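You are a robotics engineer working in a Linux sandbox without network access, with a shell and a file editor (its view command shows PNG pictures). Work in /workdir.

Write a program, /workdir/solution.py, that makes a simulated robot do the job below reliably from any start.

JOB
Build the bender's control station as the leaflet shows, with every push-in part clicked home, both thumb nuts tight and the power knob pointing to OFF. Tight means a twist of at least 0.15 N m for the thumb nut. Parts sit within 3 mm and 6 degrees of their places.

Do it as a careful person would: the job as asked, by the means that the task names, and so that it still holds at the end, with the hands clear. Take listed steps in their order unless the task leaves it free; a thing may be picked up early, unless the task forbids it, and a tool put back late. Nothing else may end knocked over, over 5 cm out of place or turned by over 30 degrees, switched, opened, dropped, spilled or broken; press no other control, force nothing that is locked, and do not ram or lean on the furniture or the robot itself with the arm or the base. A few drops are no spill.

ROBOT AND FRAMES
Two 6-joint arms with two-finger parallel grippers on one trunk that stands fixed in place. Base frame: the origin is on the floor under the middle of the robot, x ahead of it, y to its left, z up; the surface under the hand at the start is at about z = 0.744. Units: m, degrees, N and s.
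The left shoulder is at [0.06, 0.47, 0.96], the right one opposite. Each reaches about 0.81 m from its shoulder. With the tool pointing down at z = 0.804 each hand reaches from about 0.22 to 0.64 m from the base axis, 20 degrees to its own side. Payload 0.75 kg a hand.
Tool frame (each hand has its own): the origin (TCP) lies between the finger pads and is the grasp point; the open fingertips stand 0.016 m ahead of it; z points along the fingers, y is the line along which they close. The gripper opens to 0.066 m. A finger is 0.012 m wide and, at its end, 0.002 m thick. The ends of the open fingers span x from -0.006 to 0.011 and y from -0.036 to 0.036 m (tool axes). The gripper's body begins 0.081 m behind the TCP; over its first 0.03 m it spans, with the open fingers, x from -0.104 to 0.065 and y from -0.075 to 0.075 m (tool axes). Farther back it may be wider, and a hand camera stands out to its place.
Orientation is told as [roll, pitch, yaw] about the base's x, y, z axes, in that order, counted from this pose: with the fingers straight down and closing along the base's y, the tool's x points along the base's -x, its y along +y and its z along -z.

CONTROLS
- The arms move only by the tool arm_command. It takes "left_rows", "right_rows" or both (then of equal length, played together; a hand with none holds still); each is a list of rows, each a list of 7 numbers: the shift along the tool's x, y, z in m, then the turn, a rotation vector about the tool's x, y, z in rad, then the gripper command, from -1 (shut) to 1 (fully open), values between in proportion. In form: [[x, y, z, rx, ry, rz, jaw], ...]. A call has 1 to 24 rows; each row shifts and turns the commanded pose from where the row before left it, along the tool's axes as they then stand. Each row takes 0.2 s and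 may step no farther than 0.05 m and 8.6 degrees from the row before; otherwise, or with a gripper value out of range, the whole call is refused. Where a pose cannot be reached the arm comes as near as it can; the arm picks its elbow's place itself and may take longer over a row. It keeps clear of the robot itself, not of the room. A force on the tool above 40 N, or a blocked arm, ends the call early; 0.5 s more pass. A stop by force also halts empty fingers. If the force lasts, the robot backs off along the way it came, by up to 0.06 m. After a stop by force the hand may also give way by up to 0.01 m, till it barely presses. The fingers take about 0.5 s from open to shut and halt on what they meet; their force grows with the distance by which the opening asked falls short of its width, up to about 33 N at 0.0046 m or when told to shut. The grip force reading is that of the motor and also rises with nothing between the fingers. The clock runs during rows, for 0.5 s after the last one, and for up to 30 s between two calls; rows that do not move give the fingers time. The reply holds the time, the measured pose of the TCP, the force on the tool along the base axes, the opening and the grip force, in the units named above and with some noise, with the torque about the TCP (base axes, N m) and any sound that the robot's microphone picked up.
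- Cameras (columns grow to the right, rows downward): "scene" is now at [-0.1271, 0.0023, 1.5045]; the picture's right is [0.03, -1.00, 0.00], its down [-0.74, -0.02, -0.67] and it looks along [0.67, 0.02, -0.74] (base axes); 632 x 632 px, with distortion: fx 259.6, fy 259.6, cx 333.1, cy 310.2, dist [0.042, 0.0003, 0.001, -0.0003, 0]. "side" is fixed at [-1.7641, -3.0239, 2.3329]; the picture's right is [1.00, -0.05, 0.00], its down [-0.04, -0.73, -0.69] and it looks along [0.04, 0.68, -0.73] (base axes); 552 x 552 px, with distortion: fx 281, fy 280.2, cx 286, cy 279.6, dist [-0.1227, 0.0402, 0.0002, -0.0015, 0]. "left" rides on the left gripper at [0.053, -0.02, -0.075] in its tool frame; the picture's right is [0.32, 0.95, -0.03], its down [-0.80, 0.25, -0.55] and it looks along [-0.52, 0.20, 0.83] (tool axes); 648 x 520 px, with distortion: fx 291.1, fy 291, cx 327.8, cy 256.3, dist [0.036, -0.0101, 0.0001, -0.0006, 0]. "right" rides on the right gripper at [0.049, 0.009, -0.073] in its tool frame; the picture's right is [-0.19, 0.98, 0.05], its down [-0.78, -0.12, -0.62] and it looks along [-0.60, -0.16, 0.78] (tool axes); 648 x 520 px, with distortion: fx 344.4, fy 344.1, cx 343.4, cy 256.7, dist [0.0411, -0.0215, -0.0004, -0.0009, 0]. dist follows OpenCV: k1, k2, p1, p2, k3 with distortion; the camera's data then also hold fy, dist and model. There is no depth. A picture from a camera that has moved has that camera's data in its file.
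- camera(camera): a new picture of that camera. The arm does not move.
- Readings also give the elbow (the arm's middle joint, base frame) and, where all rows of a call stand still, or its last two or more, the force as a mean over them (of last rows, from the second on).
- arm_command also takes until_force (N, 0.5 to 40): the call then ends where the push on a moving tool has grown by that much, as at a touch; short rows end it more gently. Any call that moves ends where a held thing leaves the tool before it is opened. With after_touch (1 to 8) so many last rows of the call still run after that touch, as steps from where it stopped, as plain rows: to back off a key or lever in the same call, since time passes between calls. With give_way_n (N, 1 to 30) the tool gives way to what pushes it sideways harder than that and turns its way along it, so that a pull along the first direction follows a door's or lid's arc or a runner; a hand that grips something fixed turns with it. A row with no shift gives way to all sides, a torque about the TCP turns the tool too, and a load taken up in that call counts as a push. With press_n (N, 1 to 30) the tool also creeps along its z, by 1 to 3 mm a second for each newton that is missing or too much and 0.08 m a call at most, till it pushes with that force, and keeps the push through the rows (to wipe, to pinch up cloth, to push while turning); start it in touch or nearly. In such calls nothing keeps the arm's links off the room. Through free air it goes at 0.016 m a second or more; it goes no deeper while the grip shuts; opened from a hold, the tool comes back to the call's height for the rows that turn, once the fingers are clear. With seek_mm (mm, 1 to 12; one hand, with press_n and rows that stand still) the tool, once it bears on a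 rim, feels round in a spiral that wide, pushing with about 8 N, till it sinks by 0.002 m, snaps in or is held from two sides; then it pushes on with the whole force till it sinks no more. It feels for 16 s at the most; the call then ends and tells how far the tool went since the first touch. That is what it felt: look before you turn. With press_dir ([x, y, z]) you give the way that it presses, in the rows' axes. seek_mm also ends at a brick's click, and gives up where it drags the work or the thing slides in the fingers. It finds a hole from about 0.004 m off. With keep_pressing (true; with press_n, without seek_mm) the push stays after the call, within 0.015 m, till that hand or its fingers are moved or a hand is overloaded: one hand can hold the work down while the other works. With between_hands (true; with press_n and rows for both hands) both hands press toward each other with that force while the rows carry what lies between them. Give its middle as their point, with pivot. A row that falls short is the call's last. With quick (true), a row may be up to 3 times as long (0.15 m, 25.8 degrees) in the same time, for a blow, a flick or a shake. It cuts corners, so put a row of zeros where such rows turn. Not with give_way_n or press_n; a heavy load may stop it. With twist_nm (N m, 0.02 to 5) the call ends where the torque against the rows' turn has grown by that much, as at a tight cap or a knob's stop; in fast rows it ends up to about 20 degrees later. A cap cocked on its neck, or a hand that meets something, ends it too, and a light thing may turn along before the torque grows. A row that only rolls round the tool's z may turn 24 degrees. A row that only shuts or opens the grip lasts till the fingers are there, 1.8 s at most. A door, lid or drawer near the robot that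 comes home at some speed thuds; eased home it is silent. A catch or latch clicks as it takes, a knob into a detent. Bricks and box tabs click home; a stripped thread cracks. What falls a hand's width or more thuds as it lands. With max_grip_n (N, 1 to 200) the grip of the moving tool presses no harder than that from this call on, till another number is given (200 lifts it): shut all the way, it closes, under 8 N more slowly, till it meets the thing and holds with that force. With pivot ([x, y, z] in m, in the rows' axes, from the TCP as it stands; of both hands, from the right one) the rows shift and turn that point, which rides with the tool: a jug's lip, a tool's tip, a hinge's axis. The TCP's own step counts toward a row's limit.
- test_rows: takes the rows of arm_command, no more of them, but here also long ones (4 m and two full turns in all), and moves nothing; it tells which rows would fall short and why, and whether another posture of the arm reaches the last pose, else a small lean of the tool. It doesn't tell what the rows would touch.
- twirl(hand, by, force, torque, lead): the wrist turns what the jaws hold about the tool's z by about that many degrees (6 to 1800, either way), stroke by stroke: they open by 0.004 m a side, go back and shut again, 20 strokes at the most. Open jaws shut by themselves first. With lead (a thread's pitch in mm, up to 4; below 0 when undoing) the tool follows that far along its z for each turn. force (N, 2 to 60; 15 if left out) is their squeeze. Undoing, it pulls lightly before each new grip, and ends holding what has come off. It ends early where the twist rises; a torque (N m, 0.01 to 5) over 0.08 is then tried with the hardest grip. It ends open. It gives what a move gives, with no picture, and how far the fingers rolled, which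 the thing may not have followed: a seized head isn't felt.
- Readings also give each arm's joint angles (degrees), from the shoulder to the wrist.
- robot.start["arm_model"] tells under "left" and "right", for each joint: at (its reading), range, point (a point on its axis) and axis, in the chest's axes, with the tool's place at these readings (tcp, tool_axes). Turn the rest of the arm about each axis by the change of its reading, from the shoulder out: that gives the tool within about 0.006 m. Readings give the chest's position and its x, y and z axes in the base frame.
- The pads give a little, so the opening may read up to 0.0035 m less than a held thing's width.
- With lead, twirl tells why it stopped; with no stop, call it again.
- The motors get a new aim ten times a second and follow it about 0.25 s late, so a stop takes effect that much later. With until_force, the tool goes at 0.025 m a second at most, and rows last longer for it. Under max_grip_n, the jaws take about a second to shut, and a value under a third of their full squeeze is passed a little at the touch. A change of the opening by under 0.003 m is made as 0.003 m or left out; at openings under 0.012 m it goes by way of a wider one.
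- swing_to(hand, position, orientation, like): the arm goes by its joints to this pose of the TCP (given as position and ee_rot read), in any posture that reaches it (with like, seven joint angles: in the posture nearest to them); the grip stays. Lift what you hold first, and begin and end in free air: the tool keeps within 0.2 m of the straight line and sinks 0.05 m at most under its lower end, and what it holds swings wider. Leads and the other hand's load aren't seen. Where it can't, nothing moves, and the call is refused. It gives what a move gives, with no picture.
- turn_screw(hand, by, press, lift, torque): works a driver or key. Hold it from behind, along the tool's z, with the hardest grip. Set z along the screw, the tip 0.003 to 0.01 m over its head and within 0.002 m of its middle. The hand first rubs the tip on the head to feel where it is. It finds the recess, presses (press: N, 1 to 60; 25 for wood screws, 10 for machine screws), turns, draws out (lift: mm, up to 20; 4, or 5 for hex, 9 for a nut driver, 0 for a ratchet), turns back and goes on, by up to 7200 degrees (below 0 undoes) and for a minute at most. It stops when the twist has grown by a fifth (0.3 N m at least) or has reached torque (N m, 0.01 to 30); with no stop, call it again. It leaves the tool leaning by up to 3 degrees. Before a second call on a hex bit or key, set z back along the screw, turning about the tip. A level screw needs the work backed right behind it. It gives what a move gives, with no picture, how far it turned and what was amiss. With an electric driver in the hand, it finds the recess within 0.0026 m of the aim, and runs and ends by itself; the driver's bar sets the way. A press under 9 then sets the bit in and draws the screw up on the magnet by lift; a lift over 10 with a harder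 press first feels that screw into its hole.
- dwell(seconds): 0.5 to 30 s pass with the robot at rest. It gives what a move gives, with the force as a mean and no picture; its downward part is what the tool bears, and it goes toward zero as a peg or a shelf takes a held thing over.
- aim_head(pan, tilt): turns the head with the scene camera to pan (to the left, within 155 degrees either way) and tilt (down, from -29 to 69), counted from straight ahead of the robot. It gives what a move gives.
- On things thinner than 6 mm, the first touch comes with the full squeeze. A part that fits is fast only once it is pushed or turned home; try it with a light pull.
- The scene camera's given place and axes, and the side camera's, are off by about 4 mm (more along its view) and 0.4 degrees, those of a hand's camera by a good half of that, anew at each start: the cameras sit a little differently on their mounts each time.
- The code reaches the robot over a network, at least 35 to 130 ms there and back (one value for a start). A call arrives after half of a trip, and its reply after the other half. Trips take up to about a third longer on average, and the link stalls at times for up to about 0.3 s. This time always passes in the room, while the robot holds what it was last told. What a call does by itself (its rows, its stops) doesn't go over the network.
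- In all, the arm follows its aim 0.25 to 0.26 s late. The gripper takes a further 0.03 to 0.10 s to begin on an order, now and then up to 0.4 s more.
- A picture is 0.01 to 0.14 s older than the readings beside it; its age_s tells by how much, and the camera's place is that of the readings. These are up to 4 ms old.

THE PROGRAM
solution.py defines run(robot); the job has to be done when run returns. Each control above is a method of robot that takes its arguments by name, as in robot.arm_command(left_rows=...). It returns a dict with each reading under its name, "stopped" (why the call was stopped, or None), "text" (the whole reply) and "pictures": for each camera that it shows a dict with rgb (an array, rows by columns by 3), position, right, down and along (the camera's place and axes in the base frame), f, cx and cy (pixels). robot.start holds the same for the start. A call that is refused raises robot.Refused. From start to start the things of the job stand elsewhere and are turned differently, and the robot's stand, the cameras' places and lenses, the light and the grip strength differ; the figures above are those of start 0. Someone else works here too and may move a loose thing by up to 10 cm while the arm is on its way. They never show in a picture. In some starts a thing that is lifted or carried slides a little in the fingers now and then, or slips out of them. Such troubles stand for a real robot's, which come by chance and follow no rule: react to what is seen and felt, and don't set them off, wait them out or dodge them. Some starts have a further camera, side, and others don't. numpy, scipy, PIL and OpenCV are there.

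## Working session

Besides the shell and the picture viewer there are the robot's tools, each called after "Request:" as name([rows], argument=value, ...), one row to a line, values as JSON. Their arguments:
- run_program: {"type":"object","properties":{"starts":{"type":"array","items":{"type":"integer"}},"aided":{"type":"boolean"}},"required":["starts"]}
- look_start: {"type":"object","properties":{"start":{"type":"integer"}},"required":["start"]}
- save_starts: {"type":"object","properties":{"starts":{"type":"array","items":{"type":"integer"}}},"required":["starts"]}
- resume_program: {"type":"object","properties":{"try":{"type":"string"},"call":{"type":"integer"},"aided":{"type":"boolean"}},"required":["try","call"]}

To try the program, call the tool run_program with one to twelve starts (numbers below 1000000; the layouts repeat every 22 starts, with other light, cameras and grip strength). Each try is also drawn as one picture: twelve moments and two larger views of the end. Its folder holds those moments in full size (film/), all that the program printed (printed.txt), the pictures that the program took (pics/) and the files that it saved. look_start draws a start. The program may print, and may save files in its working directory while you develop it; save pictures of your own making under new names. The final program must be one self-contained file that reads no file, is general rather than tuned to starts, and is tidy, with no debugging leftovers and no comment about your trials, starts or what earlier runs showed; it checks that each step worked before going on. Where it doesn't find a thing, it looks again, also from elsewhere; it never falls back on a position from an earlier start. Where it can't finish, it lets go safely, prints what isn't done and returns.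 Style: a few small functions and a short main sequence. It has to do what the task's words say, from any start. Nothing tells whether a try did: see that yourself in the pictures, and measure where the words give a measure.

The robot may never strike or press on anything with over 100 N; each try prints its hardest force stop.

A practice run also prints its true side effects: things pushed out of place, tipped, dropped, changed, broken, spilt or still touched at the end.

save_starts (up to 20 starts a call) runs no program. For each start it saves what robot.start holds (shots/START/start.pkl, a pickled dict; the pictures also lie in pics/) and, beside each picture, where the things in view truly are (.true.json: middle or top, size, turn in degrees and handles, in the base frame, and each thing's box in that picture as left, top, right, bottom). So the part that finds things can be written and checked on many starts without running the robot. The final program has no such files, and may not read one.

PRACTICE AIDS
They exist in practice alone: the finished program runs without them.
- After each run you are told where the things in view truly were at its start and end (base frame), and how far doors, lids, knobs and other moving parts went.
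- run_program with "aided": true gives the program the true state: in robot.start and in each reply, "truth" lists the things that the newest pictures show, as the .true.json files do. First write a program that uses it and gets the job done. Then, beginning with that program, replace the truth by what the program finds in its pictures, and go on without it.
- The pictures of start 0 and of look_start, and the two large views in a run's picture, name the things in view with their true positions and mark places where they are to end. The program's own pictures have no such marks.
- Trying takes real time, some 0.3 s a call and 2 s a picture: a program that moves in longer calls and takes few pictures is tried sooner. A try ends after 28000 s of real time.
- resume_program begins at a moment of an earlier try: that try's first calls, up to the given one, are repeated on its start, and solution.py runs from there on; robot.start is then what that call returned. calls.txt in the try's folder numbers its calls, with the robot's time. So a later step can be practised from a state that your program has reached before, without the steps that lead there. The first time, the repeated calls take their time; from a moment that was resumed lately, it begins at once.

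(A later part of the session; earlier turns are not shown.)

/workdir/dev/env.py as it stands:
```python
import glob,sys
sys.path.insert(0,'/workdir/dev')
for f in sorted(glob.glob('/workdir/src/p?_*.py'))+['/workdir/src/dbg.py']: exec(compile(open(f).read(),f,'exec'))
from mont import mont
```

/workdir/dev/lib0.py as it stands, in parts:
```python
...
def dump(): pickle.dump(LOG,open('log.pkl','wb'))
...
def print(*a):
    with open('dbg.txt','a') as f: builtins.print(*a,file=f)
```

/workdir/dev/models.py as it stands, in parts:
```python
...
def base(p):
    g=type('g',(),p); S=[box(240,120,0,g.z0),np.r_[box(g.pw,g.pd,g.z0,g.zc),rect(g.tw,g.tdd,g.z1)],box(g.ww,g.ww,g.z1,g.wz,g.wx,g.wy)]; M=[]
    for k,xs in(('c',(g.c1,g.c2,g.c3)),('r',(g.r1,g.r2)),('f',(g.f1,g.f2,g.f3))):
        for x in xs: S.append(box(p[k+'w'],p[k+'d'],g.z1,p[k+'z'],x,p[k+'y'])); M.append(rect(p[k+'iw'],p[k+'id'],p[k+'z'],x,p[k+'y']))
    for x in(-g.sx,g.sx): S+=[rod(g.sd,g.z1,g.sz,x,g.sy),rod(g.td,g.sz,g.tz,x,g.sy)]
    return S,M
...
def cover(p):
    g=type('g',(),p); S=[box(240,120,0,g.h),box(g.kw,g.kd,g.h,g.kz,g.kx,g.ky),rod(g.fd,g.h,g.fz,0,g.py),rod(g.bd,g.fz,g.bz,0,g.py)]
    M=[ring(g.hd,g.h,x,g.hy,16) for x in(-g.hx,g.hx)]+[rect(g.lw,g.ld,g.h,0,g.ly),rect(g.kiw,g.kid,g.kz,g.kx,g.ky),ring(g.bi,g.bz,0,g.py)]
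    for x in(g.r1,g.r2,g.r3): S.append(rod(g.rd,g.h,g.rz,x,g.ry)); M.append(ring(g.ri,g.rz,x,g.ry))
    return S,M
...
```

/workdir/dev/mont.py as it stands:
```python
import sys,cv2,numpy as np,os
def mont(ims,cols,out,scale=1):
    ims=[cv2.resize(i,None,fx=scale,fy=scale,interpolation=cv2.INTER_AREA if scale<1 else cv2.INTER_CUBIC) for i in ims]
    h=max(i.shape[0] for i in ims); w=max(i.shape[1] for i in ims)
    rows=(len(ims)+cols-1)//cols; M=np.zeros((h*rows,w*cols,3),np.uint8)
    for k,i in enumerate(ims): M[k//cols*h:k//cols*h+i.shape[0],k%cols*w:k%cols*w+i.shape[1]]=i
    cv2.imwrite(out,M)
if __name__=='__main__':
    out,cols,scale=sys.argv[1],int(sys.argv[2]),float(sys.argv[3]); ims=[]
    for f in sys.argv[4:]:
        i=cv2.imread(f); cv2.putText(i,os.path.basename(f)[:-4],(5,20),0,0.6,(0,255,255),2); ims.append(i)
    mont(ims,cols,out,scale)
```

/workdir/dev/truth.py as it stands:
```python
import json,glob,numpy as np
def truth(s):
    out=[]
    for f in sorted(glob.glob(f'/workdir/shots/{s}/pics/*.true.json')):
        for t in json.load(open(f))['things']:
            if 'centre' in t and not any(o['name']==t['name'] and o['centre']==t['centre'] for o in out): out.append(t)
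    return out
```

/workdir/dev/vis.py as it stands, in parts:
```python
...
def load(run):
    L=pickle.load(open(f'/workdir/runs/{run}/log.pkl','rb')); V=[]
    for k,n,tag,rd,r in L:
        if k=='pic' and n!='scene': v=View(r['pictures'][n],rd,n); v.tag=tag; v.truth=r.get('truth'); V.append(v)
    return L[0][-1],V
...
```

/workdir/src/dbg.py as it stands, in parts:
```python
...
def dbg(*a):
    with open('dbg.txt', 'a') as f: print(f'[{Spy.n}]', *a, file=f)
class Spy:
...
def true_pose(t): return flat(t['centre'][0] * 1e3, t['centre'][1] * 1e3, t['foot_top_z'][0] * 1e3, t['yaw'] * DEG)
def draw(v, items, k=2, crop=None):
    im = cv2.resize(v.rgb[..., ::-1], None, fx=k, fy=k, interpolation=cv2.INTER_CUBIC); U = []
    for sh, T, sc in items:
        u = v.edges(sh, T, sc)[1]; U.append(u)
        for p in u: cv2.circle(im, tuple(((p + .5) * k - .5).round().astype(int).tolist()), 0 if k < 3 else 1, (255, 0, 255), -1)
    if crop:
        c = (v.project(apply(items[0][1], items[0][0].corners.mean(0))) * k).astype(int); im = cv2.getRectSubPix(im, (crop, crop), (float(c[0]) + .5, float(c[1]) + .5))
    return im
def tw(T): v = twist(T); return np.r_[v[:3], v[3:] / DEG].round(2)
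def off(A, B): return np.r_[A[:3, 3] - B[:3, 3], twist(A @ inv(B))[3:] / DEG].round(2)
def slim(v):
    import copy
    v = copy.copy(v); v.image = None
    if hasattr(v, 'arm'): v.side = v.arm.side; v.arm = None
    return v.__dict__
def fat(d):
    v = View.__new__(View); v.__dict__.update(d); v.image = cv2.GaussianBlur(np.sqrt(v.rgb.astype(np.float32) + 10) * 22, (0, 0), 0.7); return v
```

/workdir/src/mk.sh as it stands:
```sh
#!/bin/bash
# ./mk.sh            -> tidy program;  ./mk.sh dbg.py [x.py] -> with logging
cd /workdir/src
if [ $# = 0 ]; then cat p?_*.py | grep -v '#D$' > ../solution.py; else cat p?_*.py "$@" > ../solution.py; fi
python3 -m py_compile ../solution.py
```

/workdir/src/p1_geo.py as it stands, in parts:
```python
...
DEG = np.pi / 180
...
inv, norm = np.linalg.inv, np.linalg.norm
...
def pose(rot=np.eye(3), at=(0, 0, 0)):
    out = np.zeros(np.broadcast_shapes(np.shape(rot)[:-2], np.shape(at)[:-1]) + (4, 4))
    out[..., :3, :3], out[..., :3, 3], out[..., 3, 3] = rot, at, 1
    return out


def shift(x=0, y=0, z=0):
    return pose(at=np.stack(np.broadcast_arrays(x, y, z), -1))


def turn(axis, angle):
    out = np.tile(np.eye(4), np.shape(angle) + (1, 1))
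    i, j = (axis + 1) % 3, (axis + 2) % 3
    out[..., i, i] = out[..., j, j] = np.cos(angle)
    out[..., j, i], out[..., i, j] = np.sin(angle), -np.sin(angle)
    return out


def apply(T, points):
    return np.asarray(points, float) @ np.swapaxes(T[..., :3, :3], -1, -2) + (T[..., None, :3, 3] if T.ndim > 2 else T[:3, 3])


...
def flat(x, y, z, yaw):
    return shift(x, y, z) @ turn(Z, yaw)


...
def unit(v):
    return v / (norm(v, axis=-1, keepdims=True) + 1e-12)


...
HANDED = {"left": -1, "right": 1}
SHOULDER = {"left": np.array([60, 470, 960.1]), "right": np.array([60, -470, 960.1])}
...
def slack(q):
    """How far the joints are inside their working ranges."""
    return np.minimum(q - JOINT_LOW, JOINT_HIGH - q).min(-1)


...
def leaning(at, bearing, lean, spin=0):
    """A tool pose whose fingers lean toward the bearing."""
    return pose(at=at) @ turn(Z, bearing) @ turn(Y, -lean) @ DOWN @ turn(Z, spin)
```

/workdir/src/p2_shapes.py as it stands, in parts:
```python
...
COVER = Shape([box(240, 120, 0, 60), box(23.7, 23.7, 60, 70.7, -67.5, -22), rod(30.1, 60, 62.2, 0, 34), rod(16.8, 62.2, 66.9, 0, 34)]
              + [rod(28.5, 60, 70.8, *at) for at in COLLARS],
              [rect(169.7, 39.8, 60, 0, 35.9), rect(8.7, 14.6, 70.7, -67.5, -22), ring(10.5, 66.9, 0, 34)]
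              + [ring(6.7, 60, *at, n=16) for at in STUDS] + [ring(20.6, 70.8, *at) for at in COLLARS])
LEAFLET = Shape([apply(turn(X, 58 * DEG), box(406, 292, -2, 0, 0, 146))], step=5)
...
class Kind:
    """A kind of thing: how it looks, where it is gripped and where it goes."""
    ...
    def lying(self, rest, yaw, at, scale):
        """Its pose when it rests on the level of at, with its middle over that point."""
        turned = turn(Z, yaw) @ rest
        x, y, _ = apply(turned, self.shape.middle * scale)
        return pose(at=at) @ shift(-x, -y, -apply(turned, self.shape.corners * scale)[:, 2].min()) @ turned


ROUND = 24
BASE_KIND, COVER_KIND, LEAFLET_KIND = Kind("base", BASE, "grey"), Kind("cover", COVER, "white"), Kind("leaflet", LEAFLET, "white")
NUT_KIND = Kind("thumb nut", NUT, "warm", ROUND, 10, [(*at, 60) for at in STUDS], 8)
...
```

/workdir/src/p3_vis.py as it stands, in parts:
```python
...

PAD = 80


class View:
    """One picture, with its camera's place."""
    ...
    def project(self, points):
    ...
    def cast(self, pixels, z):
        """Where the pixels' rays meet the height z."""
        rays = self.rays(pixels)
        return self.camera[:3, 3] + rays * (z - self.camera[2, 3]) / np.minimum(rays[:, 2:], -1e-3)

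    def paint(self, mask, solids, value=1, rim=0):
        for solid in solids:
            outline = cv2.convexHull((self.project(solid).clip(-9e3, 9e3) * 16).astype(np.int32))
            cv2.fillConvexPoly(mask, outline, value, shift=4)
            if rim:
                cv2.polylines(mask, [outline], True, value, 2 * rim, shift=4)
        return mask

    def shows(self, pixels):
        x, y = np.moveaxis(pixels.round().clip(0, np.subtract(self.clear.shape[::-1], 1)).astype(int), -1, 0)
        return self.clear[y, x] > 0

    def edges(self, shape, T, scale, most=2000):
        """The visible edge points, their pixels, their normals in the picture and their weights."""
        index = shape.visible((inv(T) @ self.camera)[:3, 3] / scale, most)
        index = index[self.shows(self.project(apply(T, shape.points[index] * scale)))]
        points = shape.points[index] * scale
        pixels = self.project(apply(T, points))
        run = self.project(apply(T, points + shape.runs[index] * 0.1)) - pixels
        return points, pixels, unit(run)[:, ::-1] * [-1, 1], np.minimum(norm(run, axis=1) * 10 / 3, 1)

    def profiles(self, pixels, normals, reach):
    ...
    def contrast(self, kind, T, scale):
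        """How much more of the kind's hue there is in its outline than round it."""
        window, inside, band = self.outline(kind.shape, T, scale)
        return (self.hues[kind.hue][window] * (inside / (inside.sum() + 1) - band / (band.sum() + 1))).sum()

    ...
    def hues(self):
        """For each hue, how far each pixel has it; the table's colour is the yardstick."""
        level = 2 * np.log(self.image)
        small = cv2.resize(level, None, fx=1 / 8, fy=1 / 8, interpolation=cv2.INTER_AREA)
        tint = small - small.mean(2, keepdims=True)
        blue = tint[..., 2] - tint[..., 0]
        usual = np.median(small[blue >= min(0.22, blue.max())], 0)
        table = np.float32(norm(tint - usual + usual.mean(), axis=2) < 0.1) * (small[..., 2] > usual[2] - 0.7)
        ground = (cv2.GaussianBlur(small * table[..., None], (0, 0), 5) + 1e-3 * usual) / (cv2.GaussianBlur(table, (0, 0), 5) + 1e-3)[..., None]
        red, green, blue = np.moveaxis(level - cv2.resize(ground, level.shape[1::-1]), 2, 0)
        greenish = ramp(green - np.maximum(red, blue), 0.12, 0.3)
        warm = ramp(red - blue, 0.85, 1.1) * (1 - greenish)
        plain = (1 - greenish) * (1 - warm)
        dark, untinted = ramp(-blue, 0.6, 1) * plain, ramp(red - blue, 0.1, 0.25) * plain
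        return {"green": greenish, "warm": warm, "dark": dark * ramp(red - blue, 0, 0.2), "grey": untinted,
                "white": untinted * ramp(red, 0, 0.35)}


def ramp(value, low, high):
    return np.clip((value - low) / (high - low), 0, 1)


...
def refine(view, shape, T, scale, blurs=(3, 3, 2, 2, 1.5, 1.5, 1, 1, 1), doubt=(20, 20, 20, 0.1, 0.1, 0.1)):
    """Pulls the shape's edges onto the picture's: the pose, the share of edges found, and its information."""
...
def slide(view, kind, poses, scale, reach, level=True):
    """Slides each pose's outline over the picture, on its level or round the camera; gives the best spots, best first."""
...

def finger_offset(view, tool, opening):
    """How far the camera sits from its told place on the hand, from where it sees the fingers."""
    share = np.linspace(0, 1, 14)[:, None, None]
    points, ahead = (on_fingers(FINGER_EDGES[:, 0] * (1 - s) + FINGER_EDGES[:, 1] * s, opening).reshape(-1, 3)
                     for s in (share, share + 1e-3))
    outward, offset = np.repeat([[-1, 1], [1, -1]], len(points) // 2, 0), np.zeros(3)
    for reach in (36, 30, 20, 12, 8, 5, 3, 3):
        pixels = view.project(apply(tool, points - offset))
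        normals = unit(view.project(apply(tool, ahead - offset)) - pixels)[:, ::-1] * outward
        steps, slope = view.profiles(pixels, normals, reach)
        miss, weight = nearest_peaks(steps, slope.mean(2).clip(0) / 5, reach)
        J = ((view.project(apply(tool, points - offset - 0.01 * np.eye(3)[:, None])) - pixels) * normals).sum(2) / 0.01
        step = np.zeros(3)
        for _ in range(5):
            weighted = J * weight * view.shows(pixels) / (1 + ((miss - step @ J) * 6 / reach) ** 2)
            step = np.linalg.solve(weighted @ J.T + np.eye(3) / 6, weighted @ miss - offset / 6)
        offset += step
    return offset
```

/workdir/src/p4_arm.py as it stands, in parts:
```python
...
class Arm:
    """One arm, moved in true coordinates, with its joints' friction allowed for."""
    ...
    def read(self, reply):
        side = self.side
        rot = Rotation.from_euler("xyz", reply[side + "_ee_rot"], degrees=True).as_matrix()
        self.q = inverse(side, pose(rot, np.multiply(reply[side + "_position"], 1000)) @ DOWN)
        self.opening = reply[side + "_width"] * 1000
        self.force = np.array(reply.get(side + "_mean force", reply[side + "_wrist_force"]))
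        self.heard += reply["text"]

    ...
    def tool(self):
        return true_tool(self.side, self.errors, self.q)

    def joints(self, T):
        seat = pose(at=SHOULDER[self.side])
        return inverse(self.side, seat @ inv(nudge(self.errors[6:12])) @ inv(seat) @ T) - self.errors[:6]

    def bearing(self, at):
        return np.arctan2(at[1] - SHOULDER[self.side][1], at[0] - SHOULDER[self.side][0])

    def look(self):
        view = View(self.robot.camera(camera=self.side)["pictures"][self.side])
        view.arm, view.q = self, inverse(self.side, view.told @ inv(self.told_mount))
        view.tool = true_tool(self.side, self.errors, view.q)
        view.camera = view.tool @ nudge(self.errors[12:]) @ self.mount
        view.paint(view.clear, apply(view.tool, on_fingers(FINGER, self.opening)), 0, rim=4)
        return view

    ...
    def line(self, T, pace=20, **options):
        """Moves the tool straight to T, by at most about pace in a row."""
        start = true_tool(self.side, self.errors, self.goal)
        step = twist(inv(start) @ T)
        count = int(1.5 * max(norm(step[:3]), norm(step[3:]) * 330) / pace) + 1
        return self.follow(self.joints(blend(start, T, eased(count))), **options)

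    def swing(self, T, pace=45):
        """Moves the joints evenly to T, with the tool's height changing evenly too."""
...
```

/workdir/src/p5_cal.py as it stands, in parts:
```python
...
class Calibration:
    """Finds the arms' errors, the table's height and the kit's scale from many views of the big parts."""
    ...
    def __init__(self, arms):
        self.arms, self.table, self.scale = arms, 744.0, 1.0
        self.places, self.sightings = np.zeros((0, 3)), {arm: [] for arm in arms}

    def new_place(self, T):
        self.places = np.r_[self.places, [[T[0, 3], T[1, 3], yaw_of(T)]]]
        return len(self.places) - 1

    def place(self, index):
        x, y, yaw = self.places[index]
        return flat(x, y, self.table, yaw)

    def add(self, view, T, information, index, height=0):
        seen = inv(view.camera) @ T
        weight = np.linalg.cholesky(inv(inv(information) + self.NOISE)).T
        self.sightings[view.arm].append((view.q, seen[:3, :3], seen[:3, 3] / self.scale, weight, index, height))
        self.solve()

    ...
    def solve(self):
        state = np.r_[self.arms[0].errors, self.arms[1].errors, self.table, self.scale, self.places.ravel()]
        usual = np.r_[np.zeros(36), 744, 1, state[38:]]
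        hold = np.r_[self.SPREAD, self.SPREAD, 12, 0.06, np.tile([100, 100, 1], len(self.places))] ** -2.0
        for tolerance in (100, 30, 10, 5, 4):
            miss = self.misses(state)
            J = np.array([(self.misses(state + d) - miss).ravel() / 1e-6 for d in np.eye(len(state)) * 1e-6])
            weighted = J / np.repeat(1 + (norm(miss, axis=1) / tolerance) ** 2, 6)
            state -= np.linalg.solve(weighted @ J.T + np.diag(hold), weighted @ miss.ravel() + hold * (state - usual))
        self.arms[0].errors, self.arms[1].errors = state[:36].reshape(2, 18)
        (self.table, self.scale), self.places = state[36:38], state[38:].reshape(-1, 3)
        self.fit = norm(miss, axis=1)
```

View /workdir/v/a.png

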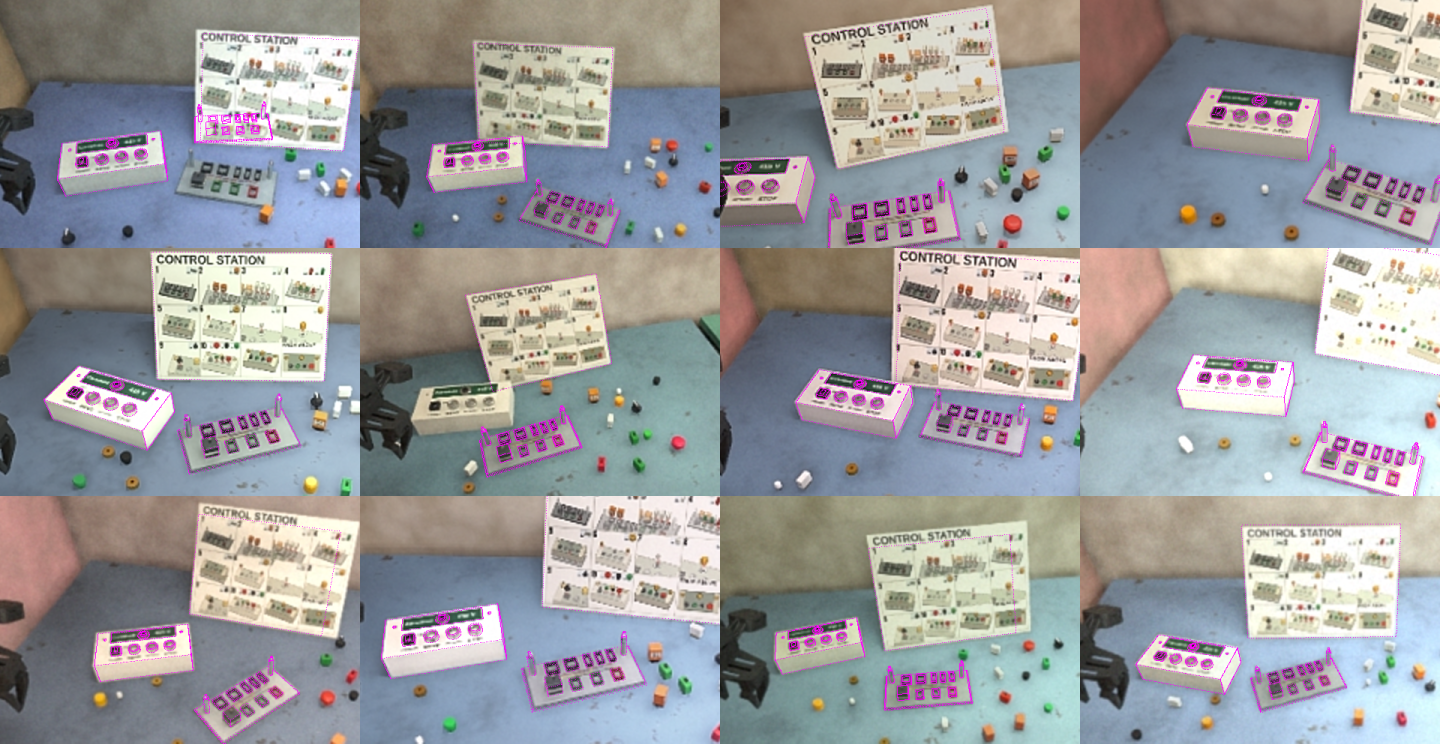

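```bash
df -h /workdir | tail -1; cd /workdir/src; python3 - <<'EOF'
s=open('p3_vis.py').read()
a=s.index("        level = 2 * np.log(self.image)"); b=s.index("        red, green, blue = np.moveaxis")
s=s[:a]+'''        level = 2 * np.log(self.image)
        small = cv2.blur(level, (8, 8))[4::8, 4::8]
        x, y, _ = self.cast(np.indices(small.shape[:2]).reshape(2, -1).T[:, ::-1] * 8 + 4, TABLE).T
        table = ((abs(x - 560) < 350) & (abs(y) < 580)).reshape(small.shape[:2]) & (self.clear[4::8, 4::8] > 0)
        usual = np.median(small[table] if table.any() else small[0], 0)
        table = np.float32(table & ((small - usual).std(2) < 0.06) & (abs(small - usual).max(2) < 0.7))
        ground = (cv2.GaussianBlur(small * table[..., None], (0, 0), 5) + 1e-3 * usual) / (cv2.GaussianBlur(table, (0, 0), 5) + 1e-3)[..., None]
'''+s[b:]
s=s.replace("PAD = 80\n","PAD, TABLE = 80, 744.0\n")
s=s.replace('''        index = index[self.shows(self.project(apply(T, shape.points[index] * scale)))]
        points = shape.points[index] * scale
        pixels = self.project(apply(T, points))
        run = self.project(apply(T, points + shape.runs[index] * 0.1)) - pixels
        return points, pixels, unit(run)[:, ::-1] * [-1, 1], np.minimum(norm(run, axis=1) * 10 / 3, 1)
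''','''        shown = self.shows(self.project(apply(T, shape.points[index] * scale)))
        index = index[shown & (shown.sum() > 0.3 * len(shown))]
        points = shape.points[index] * scale
        pixels = self.project(apply(T, points))
        run = self.project(apply(T, points + shape.runs[index] * 0.1)) - pixels
        return points, pixels, unit(run)[:, ::-1] * [-1, 1], np.minimum(norm(run, axis=1) * 10 / 3, 1)
''')
s=s.replace('''def finger_offset(''','''def spot(view, kind):
    """Searches the head camera's whole picture for a big thing: its pose, its scale and how well it fits."""
    grid = np.array([(x, y, TABLE + kind.shape.middle[2] / 2) for x in range(260, 900, 20) for y in range(-500, 560, 20)])
    grid = grid[view.shows(view.project(grid))]
    columns, rows = view.project(grid).astype(int).T
    dense, poses, fits = cv2.GaussianBlur(view.hues[kind.hue] * view.clear, (0, 0), 6)[rows, columns], [], []
    for _ in range(14):
        at = grid[dense.argmax()]
        dense[norm(grid - at, axis=1) < 110] = -1
        poses += [kind.lying(np.eye(4), yaw * DEG, (*at[:2], TABLE), 1) for yaw in range(-170, 0, 10)]
    poses = slide(view, kind, poses, 1, 28)[:6]
    for scale in np.arange(0.9, 1.16, 0.05):
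        for T in slide(view, kind, [T @ turn(Z, yaw * DEG) for T in poses for yaw in (-4, 0, 4)], scale, 12)[:3]:
            T, score, _ = refine(view, kind.shape, T, scale, (2, 1.5, 1, 1), (20, 20, 0.01, 1e-4, 1e-4, 0.1))
            fits.append((T, scale, score + view.contrast(kind, T, scale) / 2))
    return max(fits, key=lambda fit: fit[2])


def locate(view, kind, T, scale, reach):
    """Fits a big thing that is within about reach pixels of where it is expected."""
    spread = np.linspace(-1, 1, 1 + 2 * (reach // 25)) * reach / 60
    guesses = [pose(at=(T - view.camera)[:3, 3] * 0.08 * far) @ T @ turn(Z, 0.13 * yaw) for far in spread for yaw in spread]
    guesses = [T] + slide(view, kind, guesses if reach >= 25 else [T], scale, reach)[:3]
    return max((refine(view, kind.shape, refine(view, kind.shape, T, scale)[0], scale) for T in guesses), key=lambda fit: fit[1])


def finger_offset(''')
open('p3_vis.py','w').write(s)
EOF
cat > ../dev/t1.py <<'EOF'
exec(open('/workdir/dev/env.py').read())
from truth import truth
ims=[]
V=[(s,fat(pickle.load(open(f'/workdir/runs/011_start{s}/D.pkl','rb'))[3])) for s in (0,8)]+[(int(f.split('start')[1][:2])%22,View(pickle.load(open(f,'rb'))[0])) for f in sorted(glob.glob('/workdir/runs/028_*/scene.pkl'))]
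for s,v in V:
    items=[]; t0=time.time(); c=v.clear.copy(); o=''
    for k in (LEAFLET_KIND,COVER_KIND,BASE_KIND):
        T,size,tot=spot(v,k); items.append((k.shape,T,size)); v.paint(v.clear,[apply(T,x*size) for x in k.shape.solids],0)
        t=[true_pose(t) for t in truth(abs(s)) if 'station '+k.name in t['name']]
        o+=f"{k.name} {tot:.2f} {size:.2f} {off(T,t[0] if t else np.eye(4))[[0,1,5]].round()} | "
    print(s,o,'%.1fs'%(time.time()-t0))
    v.clear=c; u=(v.project((600,80,800))*2).astype(int); ims.append(draw(v,items,2)[u[1]-200:u[1]+130,u[0]-280:u[0]+200])
mont(ims,4,'/workdir/v/a.png',.75)
EOF
OMP_NUM_THREADS=1 python3 ../dev/t1.py
```

```text
/dev/vda        252G  2.9G   79G   4% /
0 leaflet 1.12 1.05 [680. -74. -93.] | cover 1.19 1.05 [ 6. 20.  0.] | base 1.06 1.00 [ 4. 15.  2.] |  3.6s
8 leaflet 1.09 0.95 [684. 171. -93.] | cover 1.14 1.00 [ 3. -3. -0.] | base 1.18 0.95 [ 1.  1. -0.] |  3.5s
1 leaflet 0.88 0.95 [655. 112. -72.] | cover 0.82 1.10 [-3.  5. -1.] | base 1.15 1.05 [-6.  5. -0.] |  4.0s
2 leaflet 0.95 1.05 [ 743. -249. -101.] | cover 1.08 1.05 [ 5. -7. -1.] | base 1.18 1.05 [ 5. -6. -0.] |  3.9s
3 leaflet 0.98 1.05 [723.  13. -90.] | cover 1.15 1.05 [-1. 10.  0.] | base 1.04 1.05 [ 0. 11.  1.] |  3.5s
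4 leaflet 1.04 1.00 [762. 145. -69.] | cover 1.21 1.05 [ 8. 10.  0.] | base 1.05 1.05 [9. 8. 0.] |  3.7s
5 leaflet 1.07 1.10 [679. -31. -98.] | cover 1.19 0.95 [-12.  -4.  -0.] | base 1.10 0.95 [-10.  -0.   1.] |  3.8s
6 leaflet 0.51 1.15 [864. 623. -70.] | cover 0.79 1.00 [9. 5. 1.] | base 0.96 0.95 [ 6.  2. -0.] |  4.0s
7 leaflet 1.06 1.05 [ 740.  -48. -104.] | cover 1.14 0.95 [-2.  2. -1.] | base 0.98 0.95 [-1.  5. -0.] |  3.7s
9 leaflet 0.87 1.05 [765. -53. -99.] | cover 1.16 1.00 [3. 2. 1.] | base 1.09 0.95 [ 8.  2. -0.] |  3.8s
10 leaflet 0.95 1.10 [684.   1. -78.] | cover 1.14 0.95 [-2. 10. -0.] | base 0.98 0.95 [-3.  8.  0.] |  3.8s
11 leaflet 1.10 1.05 [697.  -0. -89.] | cover 1.02 0.95 [12. -2. -0.] | base 1.06 0.95 [10. -6.  1.] |  3.8s
```

```bash
cd /workdir/src; python3 - <<'EOF'
s=open('p3_vis.py').read()
a=s.index("    grid = np.array([(x, y, TABLE + kind"); b=s.index("    for scale in np.arange(0.9")
s=s[:a]+'''    poses = [flat(x, y, TABLE, yaw * DEG) for x in range(320, 900, 130) for y in range(-455, 500, 130) for yaw in range(-170, 0, 10)]
    poses, fits = slide(view, kind, poses, 1.02, 30)[:10], []
'''+s[b:]
open('p3_vis.py','w').write(s)
s=open('p2_shapes.py').read()
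s=s.replace('Kind("cover", COVER, "white"), Kind("leaflet", LEAFLET, "white")','Kind("cover", COVER, "grey"), Kind("leaflet", LEAFLET, "grey")')
open('p2_shapes.py','w').write(s)
EOF
OMP_NUM_THREADS=1 python3 ../dev/t1.py
```

```text
0 leaflet 1.02 1.05 [681. -74. -93.] | cover 1.25 1.05 [ 6. 20.  0.] | base 1.06 1.00 [ 4. 14.  2.] |  7.2s
8 leaflet 1.05 0.95 [685. 171. -93.] | cover 1.20 1.00 [ 3. -3. -0.] | base 1.18 0.95 [ 2.  1. -0.] |  6.9s
1 leaflet 0.95 1.00 [660. 103. -72.] | cover 0.99 1.10 [-4.  5. -1.] | base 1.15 1.05 [-6.  5. -0.] |  7.5s
2 leaflet 0.91 1.05 [ 744. -249. -101.] | cover 1.20 1.05 [ 5. -7. -1.] | base 1.18 1.05 [ 4. -5. -0.] |  7.4s
3 leaflet 0.92 1.05 [724.  13. -90.] | cover 1.18 1.05 [-1. 10.  0.] | base 1.04 1.05 [-0. 10.  0.] |  7.0s
4 leaflet 1.05 1.00 [763. 145. -70.] | cover 1.23 1.05 [ 8. 10.  0.] | base 1.05 1.05 [9. 8. 0.] |  6.9s
5 leaflet 1.04 1.10 [680. -32. -98.] | cover 1.26 0.95 [-12.  -4.  -0.] | base 1.10 0.95 [-11.  -0.   1.] |  6.9s
6 leaflet 0.61 0.90 [1092.  197. -104.] | cover 0.85 1.00 [9. 5. 1.] | base 0.96 0.95 [7. 2. 1.] |  7.7s
7 leaflet 1.07 1.05 [ 741.  -48. -104.] | cover 1.17 0.95 [-2.  3. -1.] | base 0.98 0.95 [-1.  5. -0.] |  6.8s
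9 leaflet 0.90 1.05 [768. -53. -99.] | cover 1.20 1.00 [3. 2. 1.] | base 1.09 0.95 [ 6.  1. -0.] |  7.2s
10 leaflet 0.89 1.10 [683.  -0. -79.] | cover 1.21 0.95 [-2. 10. -0.] | base 0.98 0.95 [-1.  9.  0.] |  6.3s
11 leaflet 1.11 1.05 [699.  -0. -89.] | cover 1.15 0.95 [12. -2. -0.] | base 1.06 0.95 [10. -6.  1.] |  6.2s
```

View /workdir/v/a.png

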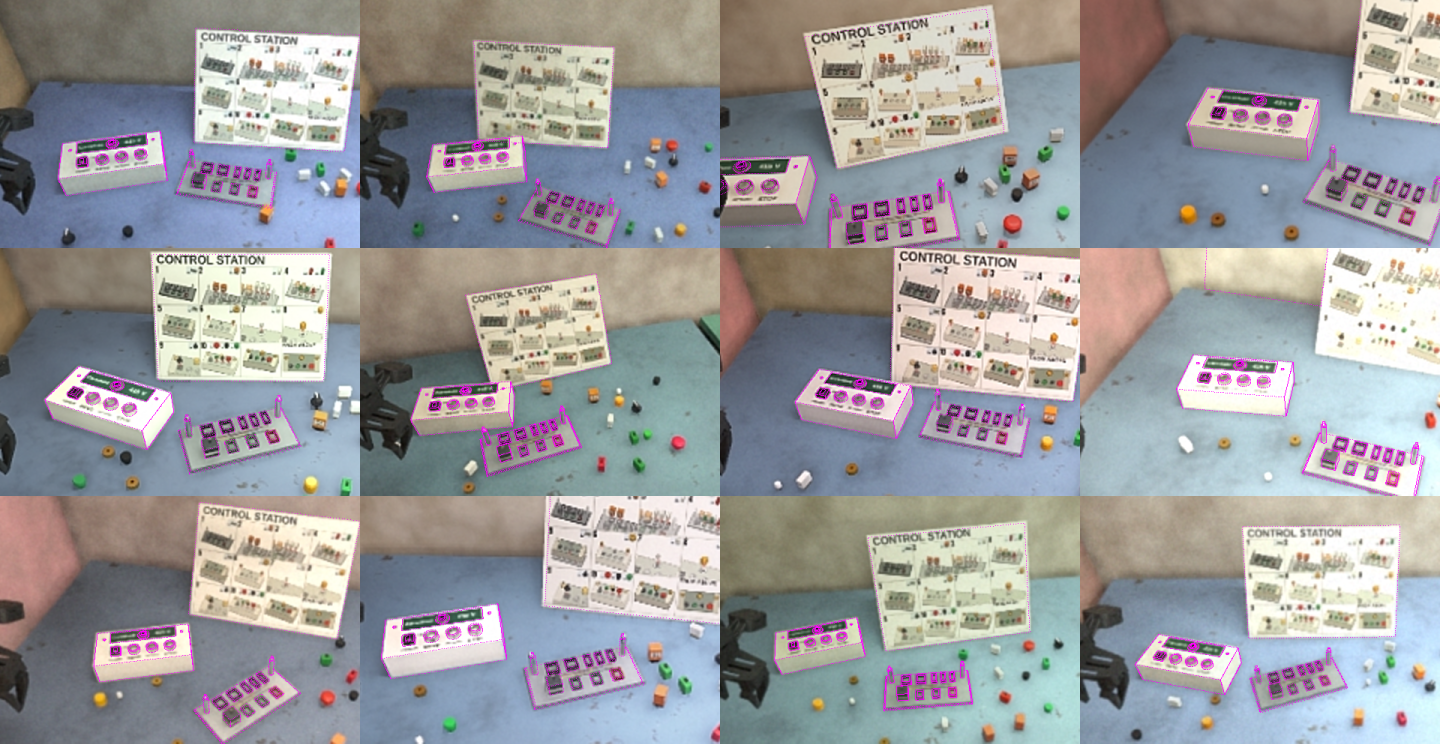

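```bash
cd /workdir/src; python3 - <<'EOF'
s=open('p3_vis.py').read()
s=s.replace("poses, fits = slide(view, kind, poses, 1.02, 30)[:10], []","poses, fits = [T for T in slide(view, kind, poses, 1.02, 30) if on_table(T[:3, 3])][:10], []")
s=s.replace('''        x, y, _ = self.cast(np.indices(small.shape[:2]).reshape(2, -1).T[:, ::-1] * 8 + 4, TABLE).T
        table = ((abs(x - 560) < 350) & (abs(y) < 580)).reshape(small.shape[:2]) & (self.clear[4::8, 4::8] > 0)
''','''        pixels = np.indices(small.shape[:2]).reshape(2, -1).T[:, ::-1] * 8 + 4
        table = (on_table(self.cast(pixels, TABLE)) & self.shows(pixels)).reshape(small.shape[:2])
''')
s=s.replace('''def ramp(''','''def on_table(points):
    return (abs(points[..., 0] - 540) < 360) & (abs(points[..., 1]) < 600)


def ramp(''')
open('p3_vis.py','w').write(s)
s=open('p5_cal.py').read()
s=s.replace("arms, 744.0, 1.0","arms, TABLE, 1.0").replace("np.zeros(36), 744,","np.zeros(36), TABLE,")
open('p5_cal.py','w').write(s)
s=open('dbg.py').read()
s=s.replace("v.image = None\n","v.image = None; v.__dict__.pop('hues',0); v.__dict__.pop('edge_maps',0); v.clear = v.clear.copy()\n")
open('dbg.py','w').write(s)
EOF
cat > p6_bench.py <<'EOF'


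# ---------------------------------------------------------------- what is on the table


class Thing:
    """A thing that has been seen, and its pose."""

    def __init__(self, kind, T, scale):
        self.kind, self.pose, self.scale = kind, T, scale

    @property
    def middle(self):
        return apply(self.pose, self.kind.shape.middle * self.scale)

    @property
    def solids(self):
        return [apply(self.pose, solid * self.scale) for solid in self.kind.shape.solids]


class Bench:
    """The arms, and all that is known of the table."""

    def __init__(self, robot):
        self.robot, self.arms = robot, [Arm(robot, side) for side in HANDED]
        self.cal, self.out = Calibration(self.arms), list(self.arms)

    def travel(self, arm, T, load=0):
        """Takes one hand over everything to T, with the other hand out of the way."""
        self.park(arm)
        self.out, height = [arm], self.cal.table + 135 + load
        if arm.tool[2, 3] < height - 10:
            arm.line(shift(z=height - arm.tool[2, 3]) @ arm.tool)
        arm.swing(shift(z=max(height - T[2, 3], 0)) @ T)
        if T[2, 3] < height:
            arm.line(T)

    def park(self, but=None):
        for arm in [arm for arm in self.out if arm is not but]:
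            self.out.remove(arm)
            if arm.tool[2, 3] < self.cal.table + 125:
                arm.line(shift(z=self.cal.table + 135 - arm.tool[2, 3]) @ arm.tool)
            arm.swing(leaning(SHOULDER[arm.side] + (225, 0, 50), 0, 0))

    def look_at(self, arm, at, distance, lean=0, spin=0, aside=0):
        """A picture from the nearest pose to the asked one that the arm can take, or None."""
        eye = arm.mount[:3, 3]
        for more in range(0, 50, 5):
            T = leaning((0, 0, 0), arm.bearing(at) + aside * DEG, (lean + more) * DEG, spin * DEG)
            T[:3, 3] = at - apply(T, eye + (distance + more) * unit([24, 0, 15] - eye))
            T[2, 3] = max(T[2, 3], self.cal.table + 135)
            if slack(arm.joints(T)) > 3 * DEG and T[0, 3] > 200 and abs(T[1, 3] - 100 * T[1, 2]) < 520:
                self.travel(arm, T)
                return arm.look()

    def find_big_things(self):
        self.park()
        self.robot.aim_head(pan=0, tilt=46)
        view = View(self.robot.camera(camera="scene")["pictures"]["scene"])
        DATA.append(('scene', slim(view), self.robot.truth))  #D
        found = []
        for kind in LEAFLET_KIND, COVER_KIND, BASE_KIND:
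            T, scale, score = spot(view, kind)
            dbg(kind.name, tw(T), scale, score)  #D
            found.append(Thing(kind, T, scale))
            view.paint(view.clear, found[-1].solids, 0)
        self.leaflet, self.cover, self.base = found
        self.cal.scale = (self.cover.scale + self.base.scale) / 2

    def measure(self, thing, arms, stands):
        index = self.cal.new_place(thing.pose)
        for arm in arms:
            for stand in stands:
                view = self.look_at(arm, thing.middle, *stand)
                if view:
                    T, score, information = locate(view, thing.kind, thing.pose, self.cal.scale, 70 if len(self.cal.sightings[arm]) < 3 else 40)
                    pre = off(T, thing.pose)  #D
                    DATA.append((thing.kind.name, slim(view), self.robot.truth))  #D
                    if score > 0.5:
                        self.cal.add(view, T, information, index)
                        thing.pose, thing.scale = self.cal.place(index), self.cal.scale
                    dbg(arm.side, stand, 'score %.2f' % score, pre, 'scale %.3f table %.1f' % (self.cal.scale, self.cal.table))  #D
EOF
cat > x1.py <<'EOF'
DATA=[]
def run(robot):
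    robot = Spy(robot); b = Bench(robot); b.find_big_things()
    b.measure(b.base, b.arms[::-1], [(280,25,0,0),(260,30,40,0),(250,35,0,35),(260,35,-45,-35),(250,30,-40,0),(250,35,0,-35),(250,35,60,35),(230,20,0,0)])
    b.measure(b.cover, b.arms[:1], [(260,10,0,0),(250,30,30,30),(250,30,-30,-30)])
    for a in b.arms:
        for y in (90,270,450):
            for x in (300,470,640):
                v = b.look_at(a, np.array([x,-HANDED[a.side]*y,b.cal.table+15]), 220, -15)
                if v: DATA.append(('sweep', slim(v), robot.truth))
    tr=[]
    for d in DATA:
        tr += [t for t in d[2] if 'centre' in t and 'station' not in t['name'] and all(t['centre']!=u['centre'] for u in tr)]
    rng=np.random.default_rng(1)
    for a in b.arms[::-1]:
        for t in tr:
            if (t['centre'][1]>0)==(a.side=='left'):
                v = b.look_at(a, np.array(t['centre'])*1000, 190, rng.uniform(0,25), rng.uniform(-80,80), rng.uniform(-30,30))
                if v: DATA.append(('close', slim(v), robot.truth))
    pickle.dump(dict(data=DATA, arms=[{k:v for k,v in a.__dict__.items() if k not in('robot','heard')} for a in b.arms], cal=dict(table=b.cal.table,scale=b.cal.scale,places=b.cal.places), sight=[b.cal.sightings[a] for a in b.arms], big=[(t.pose,t.scale) for t in (b.leaflet,b.cover,b.base)], tr=tr), open('D.pkl','wb'))
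    for th in (b.base,b.cover): dbg(off(th.pose,[true_pose(t) for t in DATA[0][2] if 'station '+th.kind.name in t['name']][0]))
    dbg(b.cal.fit, len(tr))
EOF
./mk.sh dbg.py x1.py
```

```text
(no output)
```

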